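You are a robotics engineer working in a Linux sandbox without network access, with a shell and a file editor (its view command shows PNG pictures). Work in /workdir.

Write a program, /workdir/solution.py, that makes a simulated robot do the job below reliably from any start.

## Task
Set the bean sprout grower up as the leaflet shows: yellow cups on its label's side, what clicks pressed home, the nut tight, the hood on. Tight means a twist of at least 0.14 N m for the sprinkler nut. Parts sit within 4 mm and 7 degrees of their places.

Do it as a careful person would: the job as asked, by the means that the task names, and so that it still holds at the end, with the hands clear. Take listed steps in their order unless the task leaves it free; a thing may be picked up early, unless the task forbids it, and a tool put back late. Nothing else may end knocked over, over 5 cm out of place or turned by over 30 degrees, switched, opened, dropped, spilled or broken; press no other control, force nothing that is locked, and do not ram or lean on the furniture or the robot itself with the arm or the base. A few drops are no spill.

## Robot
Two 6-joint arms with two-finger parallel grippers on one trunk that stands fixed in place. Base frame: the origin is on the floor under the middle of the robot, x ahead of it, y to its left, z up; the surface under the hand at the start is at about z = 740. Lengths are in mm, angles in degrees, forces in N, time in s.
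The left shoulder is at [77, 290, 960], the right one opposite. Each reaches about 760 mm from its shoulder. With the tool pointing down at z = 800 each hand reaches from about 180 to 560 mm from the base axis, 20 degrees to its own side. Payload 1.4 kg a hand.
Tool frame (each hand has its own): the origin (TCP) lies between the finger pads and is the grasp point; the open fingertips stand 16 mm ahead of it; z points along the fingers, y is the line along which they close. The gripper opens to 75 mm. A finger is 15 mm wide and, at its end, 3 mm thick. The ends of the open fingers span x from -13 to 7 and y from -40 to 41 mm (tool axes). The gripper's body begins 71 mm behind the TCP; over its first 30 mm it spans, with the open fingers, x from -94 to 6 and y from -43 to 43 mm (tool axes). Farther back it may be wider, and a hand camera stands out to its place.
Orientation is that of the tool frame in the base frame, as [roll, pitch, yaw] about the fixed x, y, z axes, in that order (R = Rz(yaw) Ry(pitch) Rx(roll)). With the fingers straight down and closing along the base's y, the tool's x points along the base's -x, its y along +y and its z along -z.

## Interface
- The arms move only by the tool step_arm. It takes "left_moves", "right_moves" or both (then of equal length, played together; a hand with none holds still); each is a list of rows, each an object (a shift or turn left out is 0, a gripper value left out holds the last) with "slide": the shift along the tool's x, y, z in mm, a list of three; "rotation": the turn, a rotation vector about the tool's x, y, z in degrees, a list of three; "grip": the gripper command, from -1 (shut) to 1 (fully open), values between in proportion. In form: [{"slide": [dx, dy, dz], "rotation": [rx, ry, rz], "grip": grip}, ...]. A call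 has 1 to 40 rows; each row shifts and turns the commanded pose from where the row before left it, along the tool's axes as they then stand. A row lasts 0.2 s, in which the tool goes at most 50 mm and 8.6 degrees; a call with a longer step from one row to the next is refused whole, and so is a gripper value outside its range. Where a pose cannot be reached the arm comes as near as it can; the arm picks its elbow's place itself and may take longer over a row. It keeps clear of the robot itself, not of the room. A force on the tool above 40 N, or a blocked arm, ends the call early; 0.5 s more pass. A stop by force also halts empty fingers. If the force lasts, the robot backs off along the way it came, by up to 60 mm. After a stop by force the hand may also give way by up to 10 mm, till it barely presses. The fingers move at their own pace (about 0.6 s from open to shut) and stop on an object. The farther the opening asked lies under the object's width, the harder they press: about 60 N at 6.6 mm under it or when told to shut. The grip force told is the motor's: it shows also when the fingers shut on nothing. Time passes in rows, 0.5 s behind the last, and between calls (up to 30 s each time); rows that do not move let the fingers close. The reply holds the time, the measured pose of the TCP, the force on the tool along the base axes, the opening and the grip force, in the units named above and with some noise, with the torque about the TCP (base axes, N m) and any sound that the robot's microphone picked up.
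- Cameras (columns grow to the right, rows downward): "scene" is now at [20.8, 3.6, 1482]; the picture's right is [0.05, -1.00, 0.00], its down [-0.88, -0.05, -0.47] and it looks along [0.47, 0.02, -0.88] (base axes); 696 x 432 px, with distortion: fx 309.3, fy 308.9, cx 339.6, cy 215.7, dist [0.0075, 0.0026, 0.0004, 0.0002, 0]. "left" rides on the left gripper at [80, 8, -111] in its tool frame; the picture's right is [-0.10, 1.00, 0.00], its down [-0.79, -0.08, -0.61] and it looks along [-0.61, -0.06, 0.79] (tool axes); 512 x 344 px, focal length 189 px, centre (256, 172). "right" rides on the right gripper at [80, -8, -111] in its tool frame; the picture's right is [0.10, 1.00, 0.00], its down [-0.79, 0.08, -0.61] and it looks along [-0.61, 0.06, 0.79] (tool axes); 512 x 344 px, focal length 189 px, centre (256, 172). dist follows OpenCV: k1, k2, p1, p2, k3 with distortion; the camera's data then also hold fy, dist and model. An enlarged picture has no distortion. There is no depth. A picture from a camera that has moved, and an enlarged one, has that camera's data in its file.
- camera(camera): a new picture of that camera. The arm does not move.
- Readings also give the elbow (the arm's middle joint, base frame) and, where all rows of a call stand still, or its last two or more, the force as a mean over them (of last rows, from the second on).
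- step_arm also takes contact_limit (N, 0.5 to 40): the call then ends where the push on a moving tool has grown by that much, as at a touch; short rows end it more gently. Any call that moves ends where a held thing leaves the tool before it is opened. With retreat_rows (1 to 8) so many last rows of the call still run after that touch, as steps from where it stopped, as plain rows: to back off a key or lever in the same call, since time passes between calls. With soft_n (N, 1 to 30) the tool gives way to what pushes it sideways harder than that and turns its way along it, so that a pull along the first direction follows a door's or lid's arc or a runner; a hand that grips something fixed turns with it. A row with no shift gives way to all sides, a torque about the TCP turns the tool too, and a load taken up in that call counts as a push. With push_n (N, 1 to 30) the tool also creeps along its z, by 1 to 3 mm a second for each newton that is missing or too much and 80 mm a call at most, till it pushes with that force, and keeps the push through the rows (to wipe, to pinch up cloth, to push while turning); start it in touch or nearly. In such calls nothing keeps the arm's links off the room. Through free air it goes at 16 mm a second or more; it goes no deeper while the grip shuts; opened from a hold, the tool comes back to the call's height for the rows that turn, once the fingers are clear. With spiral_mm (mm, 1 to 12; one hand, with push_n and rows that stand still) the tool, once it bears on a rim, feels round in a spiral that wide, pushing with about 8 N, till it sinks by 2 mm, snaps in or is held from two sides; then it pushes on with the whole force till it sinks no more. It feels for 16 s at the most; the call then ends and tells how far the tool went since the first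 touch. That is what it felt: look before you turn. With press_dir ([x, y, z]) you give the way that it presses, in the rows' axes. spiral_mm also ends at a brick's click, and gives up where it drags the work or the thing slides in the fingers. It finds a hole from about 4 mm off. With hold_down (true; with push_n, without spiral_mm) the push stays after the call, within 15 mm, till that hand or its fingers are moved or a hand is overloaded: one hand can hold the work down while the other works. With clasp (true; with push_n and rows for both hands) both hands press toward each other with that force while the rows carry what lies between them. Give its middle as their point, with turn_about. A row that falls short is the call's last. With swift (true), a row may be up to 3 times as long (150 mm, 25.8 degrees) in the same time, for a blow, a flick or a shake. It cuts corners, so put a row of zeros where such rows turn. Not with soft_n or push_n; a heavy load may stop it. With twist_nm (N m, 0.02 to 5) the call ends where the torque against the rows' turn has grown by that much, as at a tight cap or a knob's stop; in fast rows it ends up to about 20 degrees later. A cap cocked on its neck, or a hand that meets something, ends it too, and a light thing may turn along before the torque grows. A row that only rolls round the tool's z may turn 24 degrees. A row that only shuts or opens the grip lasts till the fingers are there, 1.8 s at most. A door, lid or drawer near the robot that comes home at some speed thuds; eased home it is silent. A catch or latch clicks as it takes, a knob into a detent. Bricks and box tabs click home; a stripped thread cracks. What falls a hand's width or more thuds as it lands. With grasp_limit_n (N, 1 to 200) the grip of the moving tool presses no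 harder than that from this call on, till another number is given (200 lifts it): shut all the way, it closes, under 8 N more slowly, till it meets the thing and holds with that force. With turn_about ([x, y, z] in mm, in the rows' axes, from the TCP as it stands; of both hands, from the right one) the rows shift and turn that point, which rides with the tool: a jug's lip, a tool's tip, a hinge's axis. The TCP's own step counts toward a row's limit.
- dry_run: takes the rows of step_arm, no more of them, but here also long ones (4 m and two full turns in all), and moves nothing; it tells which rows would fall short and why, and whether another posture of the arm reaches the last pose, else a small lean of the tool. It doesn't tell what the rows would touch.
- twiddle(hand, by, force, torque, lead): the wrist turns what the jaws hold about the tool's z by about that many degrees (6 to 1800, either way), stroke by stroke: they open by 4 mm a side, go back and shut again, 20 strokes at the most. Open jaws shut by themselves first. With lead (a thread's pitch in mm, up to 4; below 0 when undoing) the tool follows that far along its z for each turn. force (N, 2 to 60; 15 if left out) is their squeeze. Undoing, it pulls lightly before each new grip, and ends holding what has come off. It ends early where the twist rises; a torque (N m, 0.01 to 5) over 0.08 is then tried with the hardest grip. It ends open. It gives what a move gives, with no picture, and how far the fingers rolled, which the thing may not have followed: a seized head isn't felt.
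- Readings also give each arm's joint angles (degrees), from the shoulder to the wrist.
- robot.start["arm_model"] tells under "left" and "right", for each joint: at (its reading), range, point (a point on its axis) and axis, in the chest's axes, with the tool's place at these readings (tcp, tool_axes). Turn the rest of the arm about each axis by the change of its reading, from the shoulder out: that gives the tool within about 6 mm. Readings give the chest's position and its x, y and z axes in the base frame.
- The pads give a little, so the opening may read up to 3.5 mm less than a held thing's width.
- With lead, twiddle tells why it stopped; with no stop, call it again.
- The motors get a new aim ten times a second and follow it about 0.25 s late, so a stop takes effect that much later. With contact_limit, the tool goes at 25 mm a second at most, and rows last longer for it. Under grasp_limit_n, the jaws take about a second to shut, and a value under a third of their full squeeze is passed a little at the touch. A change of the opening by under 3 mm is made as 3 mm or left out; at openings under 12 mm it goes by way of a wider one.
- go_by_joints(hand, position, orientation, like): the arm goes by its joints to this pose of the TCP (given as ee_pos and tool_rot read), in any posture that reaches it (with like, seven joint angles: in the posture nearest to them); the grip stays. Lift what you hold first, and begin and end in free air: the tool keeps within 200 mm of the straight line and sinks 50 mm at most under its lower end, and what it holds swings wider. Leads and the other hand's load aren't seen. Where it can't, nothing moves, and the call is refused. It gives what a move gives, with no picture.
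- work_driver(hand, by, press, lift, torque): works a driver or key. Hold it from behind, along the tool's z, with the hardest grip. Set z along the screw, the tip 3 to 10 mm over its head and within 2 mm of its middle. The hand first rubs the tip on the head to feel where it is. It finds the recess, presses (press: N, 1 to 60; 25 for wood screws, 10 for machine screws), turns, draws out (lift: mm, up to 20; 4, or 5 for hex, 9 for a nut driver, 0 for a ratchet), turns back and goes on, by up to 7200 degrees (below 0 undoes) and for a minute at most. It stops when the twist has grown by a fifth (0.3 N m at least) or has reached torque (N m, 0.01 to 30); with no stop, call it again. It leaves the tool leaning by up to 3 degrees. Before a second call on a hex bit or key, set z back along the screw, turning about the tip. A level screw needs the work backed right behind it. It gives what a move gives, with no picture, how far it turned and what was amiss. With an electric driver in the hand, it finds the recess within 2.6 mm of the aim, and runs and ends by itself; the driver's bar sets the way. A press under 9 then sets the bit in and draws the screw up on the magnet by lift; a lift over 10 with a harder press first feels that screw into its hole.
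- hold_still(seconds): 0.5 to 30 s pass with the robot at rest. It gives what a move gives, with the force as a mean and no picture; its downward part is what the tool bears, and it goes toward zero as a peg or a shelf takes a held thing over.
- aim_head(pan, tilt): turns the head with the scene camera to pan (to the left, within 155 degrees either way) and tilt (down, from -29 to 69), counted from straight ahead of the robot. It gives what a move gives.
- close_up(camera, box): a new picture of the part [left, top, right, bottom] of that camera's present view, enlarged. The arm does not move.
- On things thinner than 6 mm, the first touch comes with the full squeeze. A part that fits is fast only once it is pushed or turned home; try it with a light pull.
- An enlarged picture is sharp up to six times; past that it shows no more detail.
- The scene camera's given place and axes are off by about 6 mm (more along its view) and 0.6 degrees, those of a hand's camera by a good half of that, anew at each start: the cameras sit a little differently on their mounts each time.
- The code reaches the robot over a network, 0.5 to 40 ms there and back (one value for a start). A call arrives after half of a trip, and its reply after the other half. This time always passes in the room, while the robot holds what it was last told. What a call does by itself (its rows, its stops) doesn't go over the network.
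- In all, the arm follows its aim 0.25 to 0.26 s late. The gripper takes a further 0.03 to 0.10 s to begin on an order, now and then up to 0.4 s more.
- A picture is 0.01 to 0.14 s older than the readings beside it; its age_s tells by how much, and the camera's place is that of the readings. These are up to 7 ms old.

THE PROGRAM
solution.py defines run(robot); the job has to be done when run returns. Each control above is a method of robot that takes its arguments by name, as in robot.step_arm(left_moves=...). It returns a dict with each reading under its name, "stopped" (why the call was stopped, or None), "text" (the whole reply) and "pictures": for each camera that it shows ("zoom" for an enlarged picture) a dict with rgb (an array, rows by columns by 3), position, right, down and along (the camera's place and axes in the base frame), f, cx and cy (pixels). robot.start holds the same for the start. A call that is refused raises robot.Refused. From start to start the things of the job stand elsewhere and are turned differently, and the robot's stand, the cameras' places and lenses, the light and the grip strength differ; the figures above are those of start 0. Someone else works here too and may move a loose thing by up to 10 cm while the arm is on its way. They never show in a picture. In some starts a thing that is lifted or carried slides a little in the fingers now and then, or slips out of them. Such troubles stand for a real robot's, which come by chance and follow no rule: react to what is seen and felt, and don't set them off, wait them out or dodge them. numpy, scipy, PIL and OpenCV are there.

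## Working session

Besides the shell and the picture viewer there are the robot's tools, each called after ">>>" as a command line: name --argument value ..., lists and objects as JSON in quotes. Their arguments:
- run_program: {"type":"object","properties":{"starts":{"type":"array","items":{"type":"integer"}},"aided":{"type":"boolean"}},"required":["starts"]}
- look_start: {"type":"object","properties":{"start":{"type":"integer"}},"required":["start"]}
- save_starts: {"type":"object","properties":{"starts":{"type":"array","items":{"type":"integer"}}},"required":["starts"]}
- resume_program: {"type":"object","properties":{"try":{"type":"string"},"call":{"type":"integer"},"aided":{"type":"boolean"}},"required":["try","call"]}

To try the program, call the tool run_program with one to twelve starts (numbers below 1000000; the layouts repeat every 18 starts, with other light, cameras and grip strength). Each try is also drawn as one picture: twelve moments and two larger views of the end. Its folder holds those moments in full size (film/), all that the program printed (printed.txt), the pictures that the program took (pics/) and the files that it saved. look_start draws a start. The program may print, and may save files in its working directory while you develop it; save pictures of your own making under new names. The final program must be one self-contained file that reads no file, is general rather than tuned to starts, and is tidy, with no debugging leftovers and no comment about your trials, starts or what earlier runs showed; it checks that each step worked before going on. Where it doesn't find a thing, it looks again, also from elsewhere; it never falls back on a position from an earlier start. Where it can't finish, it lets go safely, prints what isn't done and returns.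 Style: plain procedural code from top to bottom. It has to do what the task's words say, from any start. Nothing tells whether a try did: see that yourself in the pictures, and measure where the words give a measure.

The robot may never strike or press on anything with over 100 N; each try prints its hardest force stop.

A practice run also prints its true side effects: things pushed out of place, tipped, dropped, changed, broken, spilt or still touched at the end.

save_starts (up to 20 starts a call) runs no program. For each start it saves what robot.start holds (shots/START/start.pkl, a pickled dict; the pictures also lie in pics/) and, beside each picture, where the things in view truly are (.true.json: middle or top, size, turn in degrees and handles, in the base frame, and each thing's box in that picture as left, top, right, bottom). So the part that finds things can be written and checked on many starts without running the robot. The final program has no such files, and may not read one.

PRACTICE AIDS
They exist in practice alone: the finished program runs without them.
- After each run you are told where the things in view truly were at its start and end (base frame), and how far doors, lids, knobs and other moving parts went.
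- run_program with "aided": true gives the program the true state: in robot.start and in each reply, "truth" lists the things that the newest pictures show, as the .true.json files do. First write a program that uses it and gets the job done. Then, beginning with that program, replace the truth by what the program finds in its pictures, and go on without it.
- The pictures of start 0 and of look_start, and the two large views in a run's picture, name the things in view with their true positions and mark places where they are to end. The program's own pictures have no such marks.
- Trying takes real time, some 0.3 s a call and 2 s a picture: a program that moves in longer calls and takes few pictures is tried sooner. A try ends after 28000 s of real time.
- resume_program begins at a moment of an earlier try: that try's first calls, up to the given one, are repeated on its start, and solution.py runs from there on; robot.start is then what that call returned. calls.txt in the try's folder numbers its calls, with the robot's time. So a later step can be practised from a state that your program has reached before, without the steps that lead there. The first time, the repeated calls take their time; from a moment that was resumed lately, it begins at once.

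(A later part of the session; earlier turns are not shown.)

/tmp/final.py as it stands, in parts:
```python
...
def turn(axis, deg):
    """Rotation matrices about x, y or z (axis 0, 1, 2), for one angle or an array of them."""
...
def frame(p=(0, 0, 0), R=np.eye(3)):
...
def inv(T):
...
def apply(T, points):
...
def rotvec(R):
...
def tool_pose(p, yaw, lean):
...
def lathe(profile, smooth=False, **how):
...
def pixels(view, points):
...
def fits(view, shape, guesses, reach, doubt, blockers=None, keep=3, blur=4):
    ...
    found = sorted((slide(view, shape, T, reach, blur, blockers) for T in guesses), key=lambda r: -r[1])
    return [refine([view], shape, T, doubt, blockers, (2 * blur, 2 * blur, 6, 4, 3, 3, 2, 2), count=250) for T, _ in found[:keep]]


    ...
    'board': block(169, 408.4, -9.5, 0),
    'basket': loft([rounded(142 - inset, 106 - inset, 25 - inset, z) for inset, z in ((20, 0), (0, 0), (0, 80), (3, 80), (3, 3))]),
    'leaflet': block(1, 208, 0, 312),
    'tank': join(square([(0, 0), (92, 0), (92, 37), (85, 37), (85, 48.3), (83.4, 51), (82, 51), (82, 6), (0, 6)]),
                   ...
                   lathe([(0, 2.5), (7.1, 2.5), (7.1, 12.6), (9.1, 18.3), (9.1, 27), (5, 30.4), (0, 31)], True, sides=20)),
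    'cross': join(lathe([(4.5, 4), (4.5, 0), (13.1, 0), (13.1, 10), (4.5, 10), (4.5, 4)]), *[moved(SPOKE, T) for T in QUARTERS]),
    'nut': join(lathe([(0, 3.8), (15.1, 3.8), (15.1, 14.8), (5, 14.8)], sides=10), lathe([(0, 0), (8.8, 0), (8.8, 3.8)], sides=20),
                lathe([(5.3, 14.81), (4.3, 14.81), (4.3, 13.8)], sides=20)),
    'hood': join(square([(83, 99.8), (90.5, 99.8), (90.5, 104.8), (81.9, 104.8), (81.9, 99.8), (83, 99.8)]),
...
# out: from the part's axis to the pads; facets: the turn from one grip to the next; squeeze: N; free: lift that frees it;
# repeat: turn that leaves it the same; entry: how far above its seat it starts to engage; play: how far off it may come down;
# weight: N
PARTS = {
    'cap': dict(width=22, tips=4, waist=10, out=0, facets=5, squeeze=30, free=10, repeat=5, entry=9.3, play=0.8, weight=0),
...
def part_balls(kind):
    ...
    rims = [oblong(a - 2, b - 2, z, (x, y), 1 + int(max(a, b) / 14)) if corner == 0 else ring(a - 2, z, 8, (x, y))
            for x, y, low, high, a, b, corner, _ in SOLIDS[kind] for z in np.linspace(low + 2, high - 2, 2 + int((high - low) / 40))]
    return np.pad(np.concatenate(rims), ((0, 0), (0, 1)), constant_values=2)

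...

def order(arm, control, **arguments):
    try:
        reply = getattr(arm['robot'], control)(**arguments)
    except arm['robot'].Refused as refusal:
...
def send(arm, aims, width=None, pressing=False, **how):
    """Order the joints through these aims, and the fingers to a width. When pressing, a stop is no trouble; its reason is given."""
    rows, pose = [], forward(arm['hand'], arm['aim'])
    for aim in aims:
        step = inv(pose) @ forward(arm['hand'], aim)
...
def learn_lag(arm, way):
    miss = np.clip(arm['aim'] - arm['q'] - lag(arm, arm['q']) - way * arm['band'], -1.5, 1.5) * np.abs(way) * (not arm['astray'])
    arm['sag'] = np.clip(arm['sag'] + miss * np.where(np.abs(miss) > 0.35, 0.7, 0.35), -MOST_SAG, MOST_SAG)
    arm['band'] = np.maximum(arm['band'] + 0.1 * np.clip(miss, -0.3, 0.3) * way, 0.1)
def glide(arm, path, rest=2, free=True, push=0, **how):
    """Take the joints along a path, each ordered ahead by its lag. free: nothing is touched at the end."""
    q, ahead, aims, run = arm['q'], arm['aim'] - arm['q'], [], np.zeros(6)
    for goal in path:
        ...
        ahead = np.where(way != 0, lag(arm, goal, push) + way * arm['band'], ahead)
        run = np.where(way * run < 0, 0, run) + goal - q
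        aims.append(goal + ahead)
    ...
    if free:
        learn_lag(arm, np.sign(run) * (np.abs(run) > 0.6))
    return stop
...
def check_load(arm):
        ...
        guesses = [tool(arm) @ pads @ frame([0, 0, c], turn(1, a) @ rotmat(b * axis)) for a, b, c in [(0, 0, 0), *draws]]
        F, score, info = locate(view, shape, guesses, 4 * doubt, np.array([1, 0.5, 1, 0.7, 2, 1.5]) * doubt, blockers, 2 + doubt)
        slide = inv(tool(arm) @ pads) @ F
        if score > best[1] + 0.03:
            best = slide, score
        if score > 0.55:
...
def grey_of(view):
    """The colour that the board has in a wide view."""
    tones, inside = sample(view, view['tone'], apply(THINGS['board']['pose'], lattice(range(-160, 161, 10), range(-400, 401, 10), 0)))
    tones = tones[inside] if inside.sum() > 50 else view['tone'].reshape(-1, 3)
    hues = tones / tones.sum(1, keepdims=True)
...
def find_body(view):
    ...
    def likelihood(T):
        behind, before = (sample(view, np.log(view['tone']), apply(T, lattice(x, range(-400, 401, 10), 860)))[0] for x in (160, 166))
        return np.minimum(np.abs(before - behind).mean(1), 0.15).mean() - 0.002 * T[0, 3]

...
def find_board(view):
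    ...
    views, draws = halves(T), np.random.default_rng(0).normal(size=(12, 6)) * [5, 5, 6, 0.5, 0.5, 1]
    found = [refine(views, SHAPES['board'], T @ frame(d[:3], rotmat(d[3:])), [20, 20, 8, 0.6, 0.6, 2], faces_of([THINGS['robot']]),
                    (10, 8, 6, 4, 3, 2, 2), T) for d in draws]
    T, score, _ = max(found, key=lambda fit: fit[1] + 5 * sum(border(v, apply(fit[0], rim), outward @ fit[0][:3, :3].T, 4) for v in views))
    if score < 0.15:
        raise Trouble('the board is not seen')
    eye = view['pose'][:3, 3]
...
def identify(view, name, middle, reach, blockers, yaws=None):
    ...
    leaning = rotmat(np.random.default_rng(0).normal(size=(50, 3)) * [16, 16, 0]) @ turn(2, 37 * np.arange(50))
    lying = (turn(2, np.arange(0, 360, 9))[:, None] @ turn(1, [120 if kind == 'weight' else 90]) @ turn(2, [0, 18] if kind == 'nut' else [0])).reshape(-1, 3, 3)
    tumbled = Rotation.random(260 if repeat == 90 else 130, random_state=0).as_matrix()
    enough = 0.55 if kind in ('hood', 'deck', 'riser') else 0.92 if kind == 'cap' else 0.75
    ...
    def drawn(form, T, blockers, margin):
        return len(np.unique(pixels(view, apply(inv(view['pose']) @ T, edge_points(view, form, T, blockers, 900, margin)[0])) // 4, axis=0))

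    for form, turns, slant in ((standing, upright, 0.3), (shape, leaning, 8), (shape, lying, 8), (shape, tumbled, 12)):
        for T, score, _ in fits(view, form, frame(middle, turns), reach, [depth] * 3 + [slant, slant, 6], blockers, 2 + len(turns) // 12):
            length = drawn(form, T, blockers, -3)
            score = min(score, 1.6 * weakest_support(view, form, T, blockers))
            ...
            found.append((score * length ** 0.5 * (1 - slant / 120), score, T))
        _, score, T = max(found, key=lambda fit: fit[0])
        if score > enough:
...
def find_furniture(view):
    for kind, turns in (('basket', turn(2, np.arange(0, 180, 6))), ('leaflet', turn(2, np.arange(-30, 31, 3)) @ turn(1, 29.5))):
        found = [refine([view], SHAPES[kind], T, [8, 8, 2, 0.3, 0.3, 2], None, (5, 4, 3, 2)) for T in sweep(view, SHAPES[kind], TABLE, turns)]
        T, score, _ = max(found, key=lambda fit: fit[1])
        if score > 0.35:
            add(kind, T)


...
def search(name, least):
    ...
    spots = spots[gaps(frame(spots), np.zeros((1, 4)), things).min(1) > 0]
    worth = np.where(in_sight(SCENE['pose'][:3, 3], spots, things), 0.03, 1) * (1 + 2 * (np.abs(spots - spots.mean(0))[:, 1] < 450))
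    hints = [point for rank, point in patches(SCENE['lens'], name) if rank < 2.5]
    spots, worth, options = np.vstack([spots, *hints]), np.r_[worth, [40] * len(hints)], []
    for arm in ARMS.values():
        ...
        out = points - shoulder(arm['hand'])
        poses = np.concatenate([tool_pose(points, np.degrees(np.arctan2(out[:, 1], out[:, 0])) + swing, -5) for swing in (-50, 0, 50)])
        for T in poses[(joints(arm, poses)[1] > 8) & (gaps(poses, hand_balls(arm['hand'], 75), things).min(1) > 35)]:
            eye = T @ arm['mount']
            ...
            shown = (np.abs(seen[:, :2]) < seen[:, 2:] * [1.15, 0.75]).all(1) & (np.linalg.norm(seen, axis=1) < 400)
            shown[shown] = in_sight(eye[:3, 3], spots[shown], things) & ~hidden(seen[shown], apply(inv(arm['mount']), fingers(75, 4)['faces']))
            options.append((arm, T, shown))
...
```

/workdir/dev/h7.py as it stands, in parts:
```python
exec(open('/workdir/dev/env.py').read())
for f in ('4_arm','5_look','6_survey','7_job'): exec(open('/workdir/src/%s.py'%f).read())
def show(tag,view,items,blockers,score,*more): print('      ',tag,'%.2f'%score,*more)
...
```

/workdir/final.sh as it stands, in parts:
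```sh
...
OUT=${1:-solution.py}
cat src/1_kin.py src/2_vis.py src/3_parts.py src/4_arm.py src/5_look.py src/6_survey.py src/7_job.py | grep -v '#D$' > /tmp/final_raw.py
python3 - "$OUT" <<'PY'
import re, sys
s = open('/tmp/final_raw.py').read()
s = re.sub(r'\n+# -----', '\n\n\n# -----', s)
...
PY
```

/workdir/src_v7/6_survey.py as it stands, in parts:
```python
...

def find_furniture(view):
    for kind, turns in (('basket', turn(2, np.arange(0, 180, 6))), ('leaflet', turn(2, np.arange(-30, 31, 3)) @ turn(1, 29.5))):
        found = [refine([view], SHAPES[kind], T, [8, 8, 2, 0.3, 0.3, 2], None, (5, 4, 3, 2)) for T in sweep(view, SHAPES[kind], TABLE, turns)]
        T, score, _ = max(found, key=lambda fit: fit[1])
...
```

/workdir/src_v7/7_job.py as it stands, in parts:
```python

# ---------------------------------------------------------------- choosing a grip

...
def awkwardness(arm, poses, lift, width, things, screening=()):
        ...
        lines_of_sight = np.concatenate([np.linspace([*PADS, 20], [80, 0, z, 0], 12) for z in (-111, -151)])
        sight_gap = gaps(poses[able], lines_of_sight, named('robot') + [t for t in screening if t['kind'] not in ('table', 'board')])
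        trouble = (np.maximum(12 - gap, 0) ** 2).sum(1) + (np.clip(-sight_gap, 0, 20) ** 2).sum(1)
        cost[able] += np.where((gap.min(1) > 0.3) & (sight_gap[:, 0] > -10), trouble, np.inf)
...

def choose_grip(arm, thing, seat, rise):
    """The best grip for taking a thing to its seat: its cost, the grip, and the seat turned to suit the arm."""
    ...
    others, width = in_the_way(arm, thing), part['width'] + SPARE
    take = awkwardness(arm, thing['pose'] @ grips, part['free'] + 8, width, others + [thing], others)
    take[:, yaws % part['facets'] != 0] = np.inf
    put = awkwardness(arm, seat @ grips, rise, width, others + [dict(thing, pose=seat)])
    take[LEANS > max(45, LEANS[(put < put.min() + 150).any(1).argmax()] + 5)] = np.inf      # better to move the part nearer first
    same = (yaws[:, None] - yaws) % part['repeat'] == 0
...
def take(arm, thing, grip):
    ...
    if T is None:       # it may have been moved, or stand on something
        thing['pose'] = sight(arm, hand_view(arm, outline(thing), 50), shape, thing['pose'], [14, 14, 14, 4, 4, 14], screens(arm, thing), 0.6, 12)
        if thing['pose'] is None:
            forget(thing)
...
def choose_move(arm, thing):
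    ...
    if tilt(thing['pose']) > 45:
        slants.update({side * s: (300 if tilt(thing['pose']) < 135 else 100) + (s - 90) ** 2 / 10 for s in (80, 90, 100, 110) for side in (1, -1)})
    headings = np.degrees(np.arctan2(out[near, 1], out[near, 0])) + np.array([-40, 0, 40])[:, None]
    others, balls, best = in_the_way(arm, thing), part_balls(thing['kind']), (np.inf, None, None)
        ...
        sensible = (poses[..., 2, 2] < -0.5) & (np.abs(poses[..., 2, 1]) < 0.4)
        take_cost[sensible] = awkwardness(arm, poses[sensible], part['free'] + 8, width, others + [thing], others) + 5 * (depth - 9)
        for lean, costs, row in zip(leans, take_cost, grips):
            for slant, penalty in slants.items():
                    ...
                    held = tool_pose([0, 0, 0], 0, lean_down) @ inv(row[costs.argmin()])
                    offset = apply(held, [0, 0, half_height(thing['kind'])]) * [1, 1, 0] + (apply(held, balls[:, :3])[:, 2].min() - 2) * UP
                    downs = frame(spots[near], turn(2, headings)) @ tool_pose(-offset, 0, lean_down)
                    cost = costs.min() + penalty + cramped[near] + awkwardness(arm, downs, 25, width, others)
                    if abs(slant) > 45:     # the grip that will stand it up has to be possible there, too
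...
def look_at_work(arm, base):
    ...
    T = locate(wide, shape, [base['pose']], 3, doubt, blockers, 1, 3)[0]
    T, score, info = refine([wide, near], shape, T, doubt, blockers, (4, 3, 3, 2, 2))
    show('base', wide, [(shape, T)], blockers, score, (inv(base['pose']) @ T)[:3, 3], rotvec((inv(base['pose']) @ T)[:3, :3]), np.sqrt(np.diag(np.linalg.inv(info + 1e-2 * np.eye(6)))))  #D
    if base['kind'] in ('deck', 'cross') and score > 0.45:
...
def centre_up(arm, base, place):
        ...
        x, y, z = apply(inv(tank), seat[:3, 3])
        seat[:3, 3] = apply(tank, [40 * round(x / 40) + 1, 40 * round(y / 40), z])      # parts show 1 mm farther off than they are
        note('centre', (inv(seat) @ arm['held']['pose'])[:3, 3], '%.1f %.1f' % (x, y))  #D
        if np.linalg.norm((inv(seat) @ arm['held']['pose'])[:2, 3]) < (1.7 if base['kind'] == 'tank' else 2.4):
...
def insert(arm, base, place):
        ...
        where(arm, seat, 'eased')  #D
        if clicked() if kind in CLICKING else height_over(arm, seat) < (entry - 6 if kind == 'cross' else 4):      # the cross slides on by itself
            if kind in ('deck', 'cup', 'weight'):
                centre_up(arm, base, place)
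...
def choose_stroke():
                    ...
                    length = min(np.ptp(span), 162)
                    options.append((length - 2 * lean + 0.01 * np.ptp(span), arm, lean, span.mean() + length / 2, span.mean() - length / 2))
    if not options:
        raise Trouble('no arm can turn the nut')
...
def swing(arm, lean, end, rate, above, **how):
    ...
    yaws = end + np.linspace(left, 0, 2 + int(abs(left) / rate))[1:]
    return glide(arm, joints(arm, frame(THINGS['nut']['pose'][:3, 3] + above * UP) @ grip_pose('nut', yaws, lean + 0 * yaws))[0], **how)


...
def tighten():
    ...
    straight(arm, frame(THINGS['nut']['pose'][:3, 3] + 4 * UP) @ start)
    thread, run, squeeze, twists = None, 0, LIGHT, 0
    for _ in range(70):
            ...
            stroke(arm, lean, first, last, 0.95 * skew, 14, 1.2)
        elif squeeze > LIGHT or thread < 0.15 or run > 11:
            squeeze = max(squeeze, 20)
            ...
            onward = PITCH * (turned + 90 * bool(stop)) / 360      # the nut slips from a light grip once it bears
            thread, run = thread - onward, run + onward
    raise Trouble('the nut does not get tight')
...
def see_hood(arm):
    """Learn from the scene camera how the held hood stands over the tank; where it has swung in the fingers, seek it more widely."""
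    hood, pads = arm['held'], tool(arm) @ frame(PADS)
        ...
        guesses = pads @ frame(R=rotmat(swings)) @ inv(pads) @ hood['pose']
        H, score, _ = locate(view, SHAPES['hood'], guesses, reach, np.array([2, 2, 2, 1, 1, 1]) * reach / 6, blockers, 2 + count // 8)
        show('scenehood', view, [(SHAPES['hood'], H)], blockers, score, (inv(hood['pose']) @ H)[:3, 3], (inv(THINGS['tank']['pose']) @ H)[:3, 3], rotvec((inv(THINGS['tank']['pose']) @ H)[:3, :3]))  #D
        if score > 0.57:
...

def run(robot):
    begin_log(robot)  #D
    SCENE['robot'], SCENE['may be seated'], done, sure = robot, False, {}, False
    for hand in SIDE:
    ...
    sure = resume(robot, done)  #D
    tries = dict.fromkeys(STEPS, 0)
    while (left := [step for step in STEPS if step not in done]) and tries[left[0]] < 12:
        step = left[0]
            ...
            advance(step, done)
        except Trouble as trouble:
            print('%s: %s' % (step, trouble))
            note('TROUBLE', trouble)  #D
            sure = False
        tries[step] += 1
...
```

```bash
cd /workdir && cat > /tmp/ed1.py <<'EOF'
exec(open('/workdir/dev/sub.py').read())
K,V,P,A,L,S,J=['src/%s.py'%n for n in '1_kin 2_vis 3_parts 4_arm 5_look 6_survey 7_job'.split()]
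sub(K,'import re\n','''"""Set the bean sprout grower up as its leaflet shows.

The scene camera finds the parts by their colours and edges. A hand's camera then guides each part to its seat,
in the leaflet's order. A step counts as done only once it is seen, heard or felt to be; after any trouble the
hands are cleared, the parts are found afresh and the step is tried again.
"""
import re
''')
sub(V,"""    return [refine([view], shape, T, doubt, blockers, (2 * blur, 2 * blur, 6, 4, 3, 3, 2, 2), count=250) for T, _ in found[:keep]]
""","""    spans = (2 * blur, 2 * blur, 6, 4, 3, 3, 2, 2)
    return [refine([view], shape, T, doubt, blockers, spans, count=250) for T, _ in found[:keep]]
""")
sub(P,"""25 - inset, z) for inset, z in ((20, 0)""","""25 - inset, z)
                    for inset, z in ((20, 0)""")
sub(P,"""(4.5, 10), (4.5, 4)]), *[moved""","""(4.5, 10), (4.5, 4)]),
                  *[moved""")
sub(P,"""sides=10), lathe([(0, 0), (8.8, 0)""","""sides=10),
                lathe([(0, 0), (8.8, 0)""")
sub(P,"""# repeat: turn that leaves it the same; entry: how far above its seat it starts to engage; play: how far off it may come down;
# weight: N
""","""# repeat: turn that leaves it the same; entry: how far above its seat it starts to engage;
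# play: how far off it may come down; weight: N, where it matters
""")
sub(P,"""in SOLIDS[kind] for z in np.linspace""","""in SOLIDS[kind]
            for z in np.linspace""")
sub(A,'''and the fingers to a width. When pressing, a stop is no trouble; its reason is given."""''','''and the fingers to a width.

    When pressing, a stop is no trouble, and its reason is given."""''')
sub(A,"""    miss = np.clip(arm['aim'] - arm['q'] - lag(arm, arm['q']) - way * arm['band'], -1.5, 1.5) * np.abs(way) * (not arm['astray'])
""",'''    """Learn from where the joints have come to rest, after turning this way, how far they trail their aim."""
    miss = np.clip(arm['aim'] - arm['q'] - lag(arm, arm['q']) - way * arm['band'], -1.5, 1.5)
    miss *= np.abs(way) * (not arm['astray'])
''')
sub(A,"q, ahead, aims, run =","q, ahead, aims, sweep_so_far =".replace('sweep_so_far','gone'))
sub(A,"run = np.where(way * run < 0, 0, run) + goal - q","gone = np.where(way * gone < 0, 0, gone) + goal - q")
sub(A,"np.sign(run) * (np.abs(run) > 0.6)","np.sign(gone) * (np.abs(gone) > 0.6)")
sub(A,"def order(arm, control, **arguments):\n",'def order(arm, control, **arguments):\n    """Call one of the robot\'s controls, and keep its readings."""\n')
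sub(L,"""        F, score, info = locate(view, shape, guesses, 4 * doubt, np.array([1, 0.5, 1, 0.7, 2, 1.5]) * doubt, blockers, 2 + doubt)
        slide = inv(tool(arm) @ pads) @ F
        show('load', view, [(shape, F)], blockers, score, slide[:3, 3], rotvec(slide[:3, :3]), np.sqrt(np.diag(np.linalg.inv(info + 1e-2 * np.eye(6)))), arm['width']""","""        F, score, _ = locate(view, shape, guesses, 4 * doubt, np.array([1, 0.5, 1, 0.7, 2, 1.5]) * doubt, blockers, 2 + doubt)
        slip = inv(tool(arm) @ pads) @ F
        show('load', view, [(shape, F)], blockers, score, slip[:3, 3], rotvec(slip[:3, :3]), arm['width']""")
sub(L,"best = slide, score","best = slip, score")
sub(S,"""    tones, inside = sample(view, view['tone'], apply(THINGS['board']['pose'], lattice(range(-160, 161, 10), range(-400, 401, 10), 0)))
""","""    spots = apply(THINGS['board']['pose'], lattice(range(-160, 161, 10), range(-400, 401, 10), 0))
    tones, inside = sample(view, view['tone'], spots)
""")
sub(S,"""        behind, before = (sample(view, np.log(view['tone']), apply(T, lattice(x, range(-400, 401, 10), 860)))[0] for x in (160, 166))
""","""        lines = (apply(T, lattice(x, range(-400, 401, 10), 860)) for x in (160, 166))
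        behind, before = (sample(view, np.log(view['tone']), line)[0] for line in lines)
""")
sub(S,"""[20, 20, 8, 0.6, 0.6, 2], faces_of([THINGS['robot']]),
                    (10, 8, 6, 4, 3, 2, 2), T) for d in draws]
    T, score, _ = max(found, key=lambda fit: fit[1] + 5 * sum(border(v, apply(fit[0], rim), outward @ fit[0][:3, :3].T, 4) for v in views))
""","""[20, 20, 8, 0.6, 0.6, 2],
                    faces_of([THINGS['robot']]), (10, 8, 6, 4, 3, 2, 2), T) for d in draws]
    merits = [score + 5 * sum(border(v, apply(B, rim), outward @ B[:3, :3].T, 4) for v in views) for B, score, _ in found]
    T, score, _ = found[np.argmax(merits)]
""")
sub(S,"""    lying = (turn(2, np.arange(0, 360, 9))[:, None] @ turn(1, [120 if kind == 'weight' else 90]) @ turn(2, [0, 18] if kind == 'nut' else [0])).reshape(-1, 3, 3)
""","""    on_its_side = turn(1, 120 if kind == 'weight' else 90) @ turn(2, [0, 18] if kind == 'nut' else [0])
    lying = (turn(2, np.arange(0, 360, 9))[:, None] @ on_its_side).reshape(-1, 3, 3)
""")
sub(S,"""        return len(np.unique(pixels(view, apply(inv(view['pose']) @ T, edge_points(view, form, T, blockers, 900, margin)[0])) // 4, axis=0))
""","""        points = edge_points(view, form, T, blockers, 900, margin)[0]
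        return len(np.unique(pixels(view, apply(inv(view['pose']) @ T, points)) // 4, axis=0))
""")
sub(S,"""        for T, score, _ in fits(view, form, frame(middle, turns), reach, [depth] * 3 + [slant, slant, 6], blockers, 2 + len(turns) // 12):
""","""        doubt = [depth] * 3 + [slant, slant, 6]
        for T, score, _ in fits(view, form, frame(middle, turns), reach, doubt, blockers, 2 + len(turns) // 12):
""")
sub(S,"max(found, key=lambda fit: fit[0])","max(found, key=lambda each: each[0])")
sub(S,"""    for kind, turns in (('basket', turn(2, np.arange(0, 180, 6))), ('leaflet', turn(2, np.arange(-30, 31, 3)) @ turn(1, 29.5))):
        found = [refine([view], SHAPES[kind], T, [8, 8, 2, 0.3, 0.3, 2], None, (5, 4, 3, 2)) for T in sweep(view, SHAPES[kind], TABLE, turns)]
        T, score, _ = max(found, key=lambda fit: fit[1])
""","""    for kind, turns in (('basket', turn(2, np.arange(0, 180, 6))),
                        ('leaflet', turn(2, np.arange(-30, 31, 3)) @ turn(1, 29.5))):
        found = [refine([view], SHAPES[kind], T, [8, 8, 2, 0.3, 0.3, 2], None, (5, 4, 3, 2))
                 for T in sweep(view, SHAPES[kind], TABLE, turns)]
        T, score, _ = max(found, key=lambda each: each[1])
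""")
sub(S,"""    worth = np.where(in_sight(SCENE['pose'][:3, 3], spots, things), 0.03, 1) * (1 + 2 * (np.abs(spots - spots.mean(0))[:, 1] < 450))
""","""    worth = np.where(in_sight(SCENE['pose'][:3, 3], spots, things), 0.03, 1)
    worth *= 1 + 2 * (np.abs(spots - spots.mean(0))[:, 1] < 450)
""")
sub(S,"""        poses = np.concatenate([tool_pose(points, np.degrees(np.arctan2(out[:, 1], out[:, 0])) + swing, -5) for swing in (-50, 0, 50)])
""","""        outward = np.degrees(np.arctan2(out[:, 1], out[:, 0]))
        poses = np.concatenate([tool_pose(points, outward + aside, -5) for aside in (-50, 0, 50)])
        own_fingers = apply(inv(arm['mount']), fingers(75, 4)['faces'])
""")
sub(S,"~hidden(seen[shown], apply(inv(arm['mount']), fingers(75, 4)['faces']))","~hidden(seen[shown], own_fingers)")
sub(J,"""        sight_gap = gaps(poses[able], lines_of_sight, named('robot') + [t for t in screening if t['kind'] not in ('table', 'board')])
""","""        upright = [t for t in screening if t['kind'] not in ('table', 'board')]
        sight_gap = gaps(poses[able], lines_of_sight, named('robot') + upright)
""")
s=open(J).read(); i=s.index('def choose_grip'); j=s.index('# ------',i); b=s[i:j]
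b=b.replace("    take = awk","    taking = awk").replace("take[","taking[").replace("    put = awk","    putting = awk").replace("put[","putting[").replace("(put < put.min()","(putting < putting.min()")
b=b.replace("""    taking[LEANS > max(45, LEANS[(putting < putting.min() + 150).any(1).argmax()] + 5)] = np.inf      # better to move the part nearer first
""","""    # rather than lean far for the sake of taking the part, move it nearer first
    taking[LEANS > max(45, LEANS[(putting < putting.min() + 150).any(1).argmax()] + 5)] = np.inf
""")
open(J,'w').write(s[:i]+b+s[j:])
sub(J,"""        thing['pose'] = sight(arm, hand_view(arm, outline(thing), 50), shape, thing['pose'], [14, 14, 14, 4, 4, 14], screens(arm, thing), 0.6, 12)
""","""        view = hand_view(arm, outline(thing), 50)
        thing['pose'] = sight(arm, view, shape, thing['pose'], [14, 14, 14, 4, 4, 14], screens(arm, thing), 0.6, 12)
""")
sub(J,"""        slants.update({side * s: (300 if tilt(thing['pose']) < 135 else 100) + (s - 90) ** 2 / 10 for s in (80, 90, 100, 110) for side in (1, -1)})
""","""        detour = 300 if tilt(thing['pose']) < 135 else 100
        slants.update({side * s: detour + (s - 90) ** 2 / 10 for s in (80, 90, 100, 110) for side in (1, -1)})
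""")
sub(J,"""        take_cost[sensible] = awkwardness(arm, poses[sensible], part['free'] + 8, width, others + [thing], others) + 5 * (depth - 9)
        for lean, costs, row in zip(leans, take_cost, grips):""","""        take_cost[sensible] = awkwardness(arm, poses[sensible], part['free'] + 8, width, others + [thing], others)
        for lean, costs, row in zip(leans, take_cost + 5 * (depth - 9), grips):""")
sub(J,"""                    offset = apply(held, [0, 0, half_height(thing['kind'])]) * [1, 1, 0] + (apply(held, balls[:, :3])[:, 2].min() - 2) * UP
""","""                    offset = apply(held, [0, 0, half_height(thing['kind'])])
                    offset[2] = apply(held, balls[:, :3])[:, 2].min() - 2
""")
sub(J,"""        seat[:3, 3] = apply(tank, [40 * round(x / 40) + 1, 40 * round(y / 40), z])      # parts show 1 mm farther off than they are
""","""        # from the robot's side, a part shows about 1 mm farther off than it is
        seat[:3, 3] = apply(tank, [40 * round(x / 40) + 1, 40 * round(y / 40), z])
""")
sub(J,"""        if clicked() if kind in CLICKING else height_over(arm, seat) < (entry - 6 if kind == 'cross' else 4):      # the cross slides on by itself
""","""        deep_enough = entry - 6 if kind == 'cross' else 4       # the cross slides on by itself
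        if clicked() if kind in CLICKING else height_over(arm, seat) < deep_enough:
""")
sub(J,"""                    options.append((length - 2 * lean + 0.01 * np.ptp(span), arm, lean, span.mean() + length / 2, span.mean() - length / 2))
""","""                    merit = length - 2 * lean + 0.01 * np.ptp(span)
                    options.append((merit, arm, lean, span.mean() + length / 2, span.mean() - length / 2))
""")
sub(J,"""    return glide(arm, joints(arm, frame(THINGS['nut']['pose'][:3, 3] + above * UP) @ grip_pose('nut', yaws, lean + 0 * yaws))[0], **how)
""","""    poses = frame(THINGS['nut']['pose'][:3, 3] + above * UP) @ grip_pose('nut', yaws, lean + 0 * yaws)
    return glide(arm, joints(arm, poses)[0], **how)
""")
sub(J,"""stands over the tank; where it has swung in the fingers, seek it more widely.""","""stands over the tank; if it has swung in the fingers, seek it widely.""")
sub(J,"""        H, score, _ = locate(view, SHAPES['hood'], guesses, reach, np.array([2, 2, 2, 1, 1, 1]) * reach / 6, blockers, 2 + count // 8)
""","""        doubt = np.array([2, 2, 2, 1, 1, 1]) * reach / 6
        H, score, _ = locate(view, SHAPES['hood'], guesses, reach, doubt, blockers, 2 + count // 8)
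""")
sub(J,"T, score, info = refine([wide, near]","T, score, _ = refine([wide, near]")
sub(J,""", rotvec((inv(base['pose']) @ T)[:3, :3]), np.sqrt(np.diag(np.linalg.inv(info + 1e-2 * np.eye(6)))))""",""", rotvec((inv(base['pose']) @ T)[:3, :3]))""")
sub(J,"thread, run, squeeze, twists =","thread, sunk, squeeze, twists =")
sub(J,"or run > 11:","or sunk > 11:")
sub(J,"thread, run = thread - onward, run + onward","thread, sunk = thread - onward, sunk + onward")
sub(J,"def run(robot):\n",'def run(robot):\n    """Do the steps in their order, each tried up to twelve times, and end with the hands clear."""\n')
EOF
python3 /tmp/ed1.py && ./final.sh /tmp/final.py && python3 dev/lint.py /tmp/final.py && diff src_v7/7_job.py src/7_job.py | grep -c . && awk 'length>128' /tmp/final.py | wc -l && sed -n '/^def choose_grip/,/^# ---/p' /tmp/final.py
```

```text
unused top: []
no docstring: ['find_furniture']
94
3
def choose_grip(arm, thing, seat, rise):
    """The best grip for taking a thing to its seat: its cost, the grip, and the seat turned to suit the arm."""
    part = PARTS[thing['kind']]
    yaws = np.arange(0, 360, 6 if part['facets'] == 36 else 5)
    off_its_peg = thing['kind'] == 'cross' and thing['pose'][2, 3] < BOARD + 4
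    grips = grip_pose(thing['kind'], yaws, LEANS[:, None], 2.5 * off_its_peg)
    others, width = in_the_way(arm, thing), part['width'] + SPARE
    taking = awkwardness(arm, thing['pose'] @ grips, part['free'] + 8, width, others + [thing], others)
    taking[:, yaws % part['facets'] != 0] = np.inf
    putting = awkwardness(arm, seat @ grips, rise, width, others + [dict(thing, pose=seat)])
    # rather than lean far for the sake of taking the part, move it nearer first
    taking[LEANS > max(45, LEANS[(putting < putting.min() + 150).any(1).argmax()] + 5)] = np.inf
    same = (yaws[:, None] - yaws) % part['repeat'] == 0
    cost = np.where(same, taking[:, :, None] + putting[:, None], np.inf) + (((LEANS - 22) / 5) ** 2)[:, None, None]
    lean, at_take, at_put = np.unravel_index(cost.argmin(), cost.shape)
    return cost.min(), grips[lean, at_take], yaws[at_put] - yaws[at_take]


# ---------------------------------------------------------------- taking and fitting a part
```

```bash
cd /workdir && cat > /tmp/ed2.py <<'EOF'
exec(open('/workdir/dev/sub.py').read())
J='src/7_job.py'; S='src/6_survey.py'
sub(J,"""    tries = dict.fromkeys(STEPS, 0)
""","""    tries, troubles = dict.fromkeys(STEPS, 0), (Trouble, robot.Refused, ValueError, LookupError)
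""")
sub(J,"""        except Trouble as trouble:
            print('%s: %s' % (step, trouble))
            note('TROUBLE', trouble)  #D
""","""        except troubles as trouble:
            print('%s: %s' % (step, trouble))
            note('TROUBLE', trouble, '' if isinstance(trouble, Trouble) else __import__('traceback').format_exc())  #D
""")
sub(J,"""        except Trouble as trouble:
            print('Clearing""","""        except troubles as trouble:
            print('Clearing""")
sub(S,"def find_furniture(view):\n",'def find_furniture(view):\n    """Find what stands on the table beside the board, to keep clear of it."""\n')
EOF
python3 /tmp/ed2.py && ./final.sh /tmp/final.py && python3 dev/lint.py /tmp/final.py && ./build.sh && tail -3 solution.py
```

```text
unused top: []
no docstring: []
    try: _run(robot)
    except TimeUp: print('dev time limit')
STOP = 99
```

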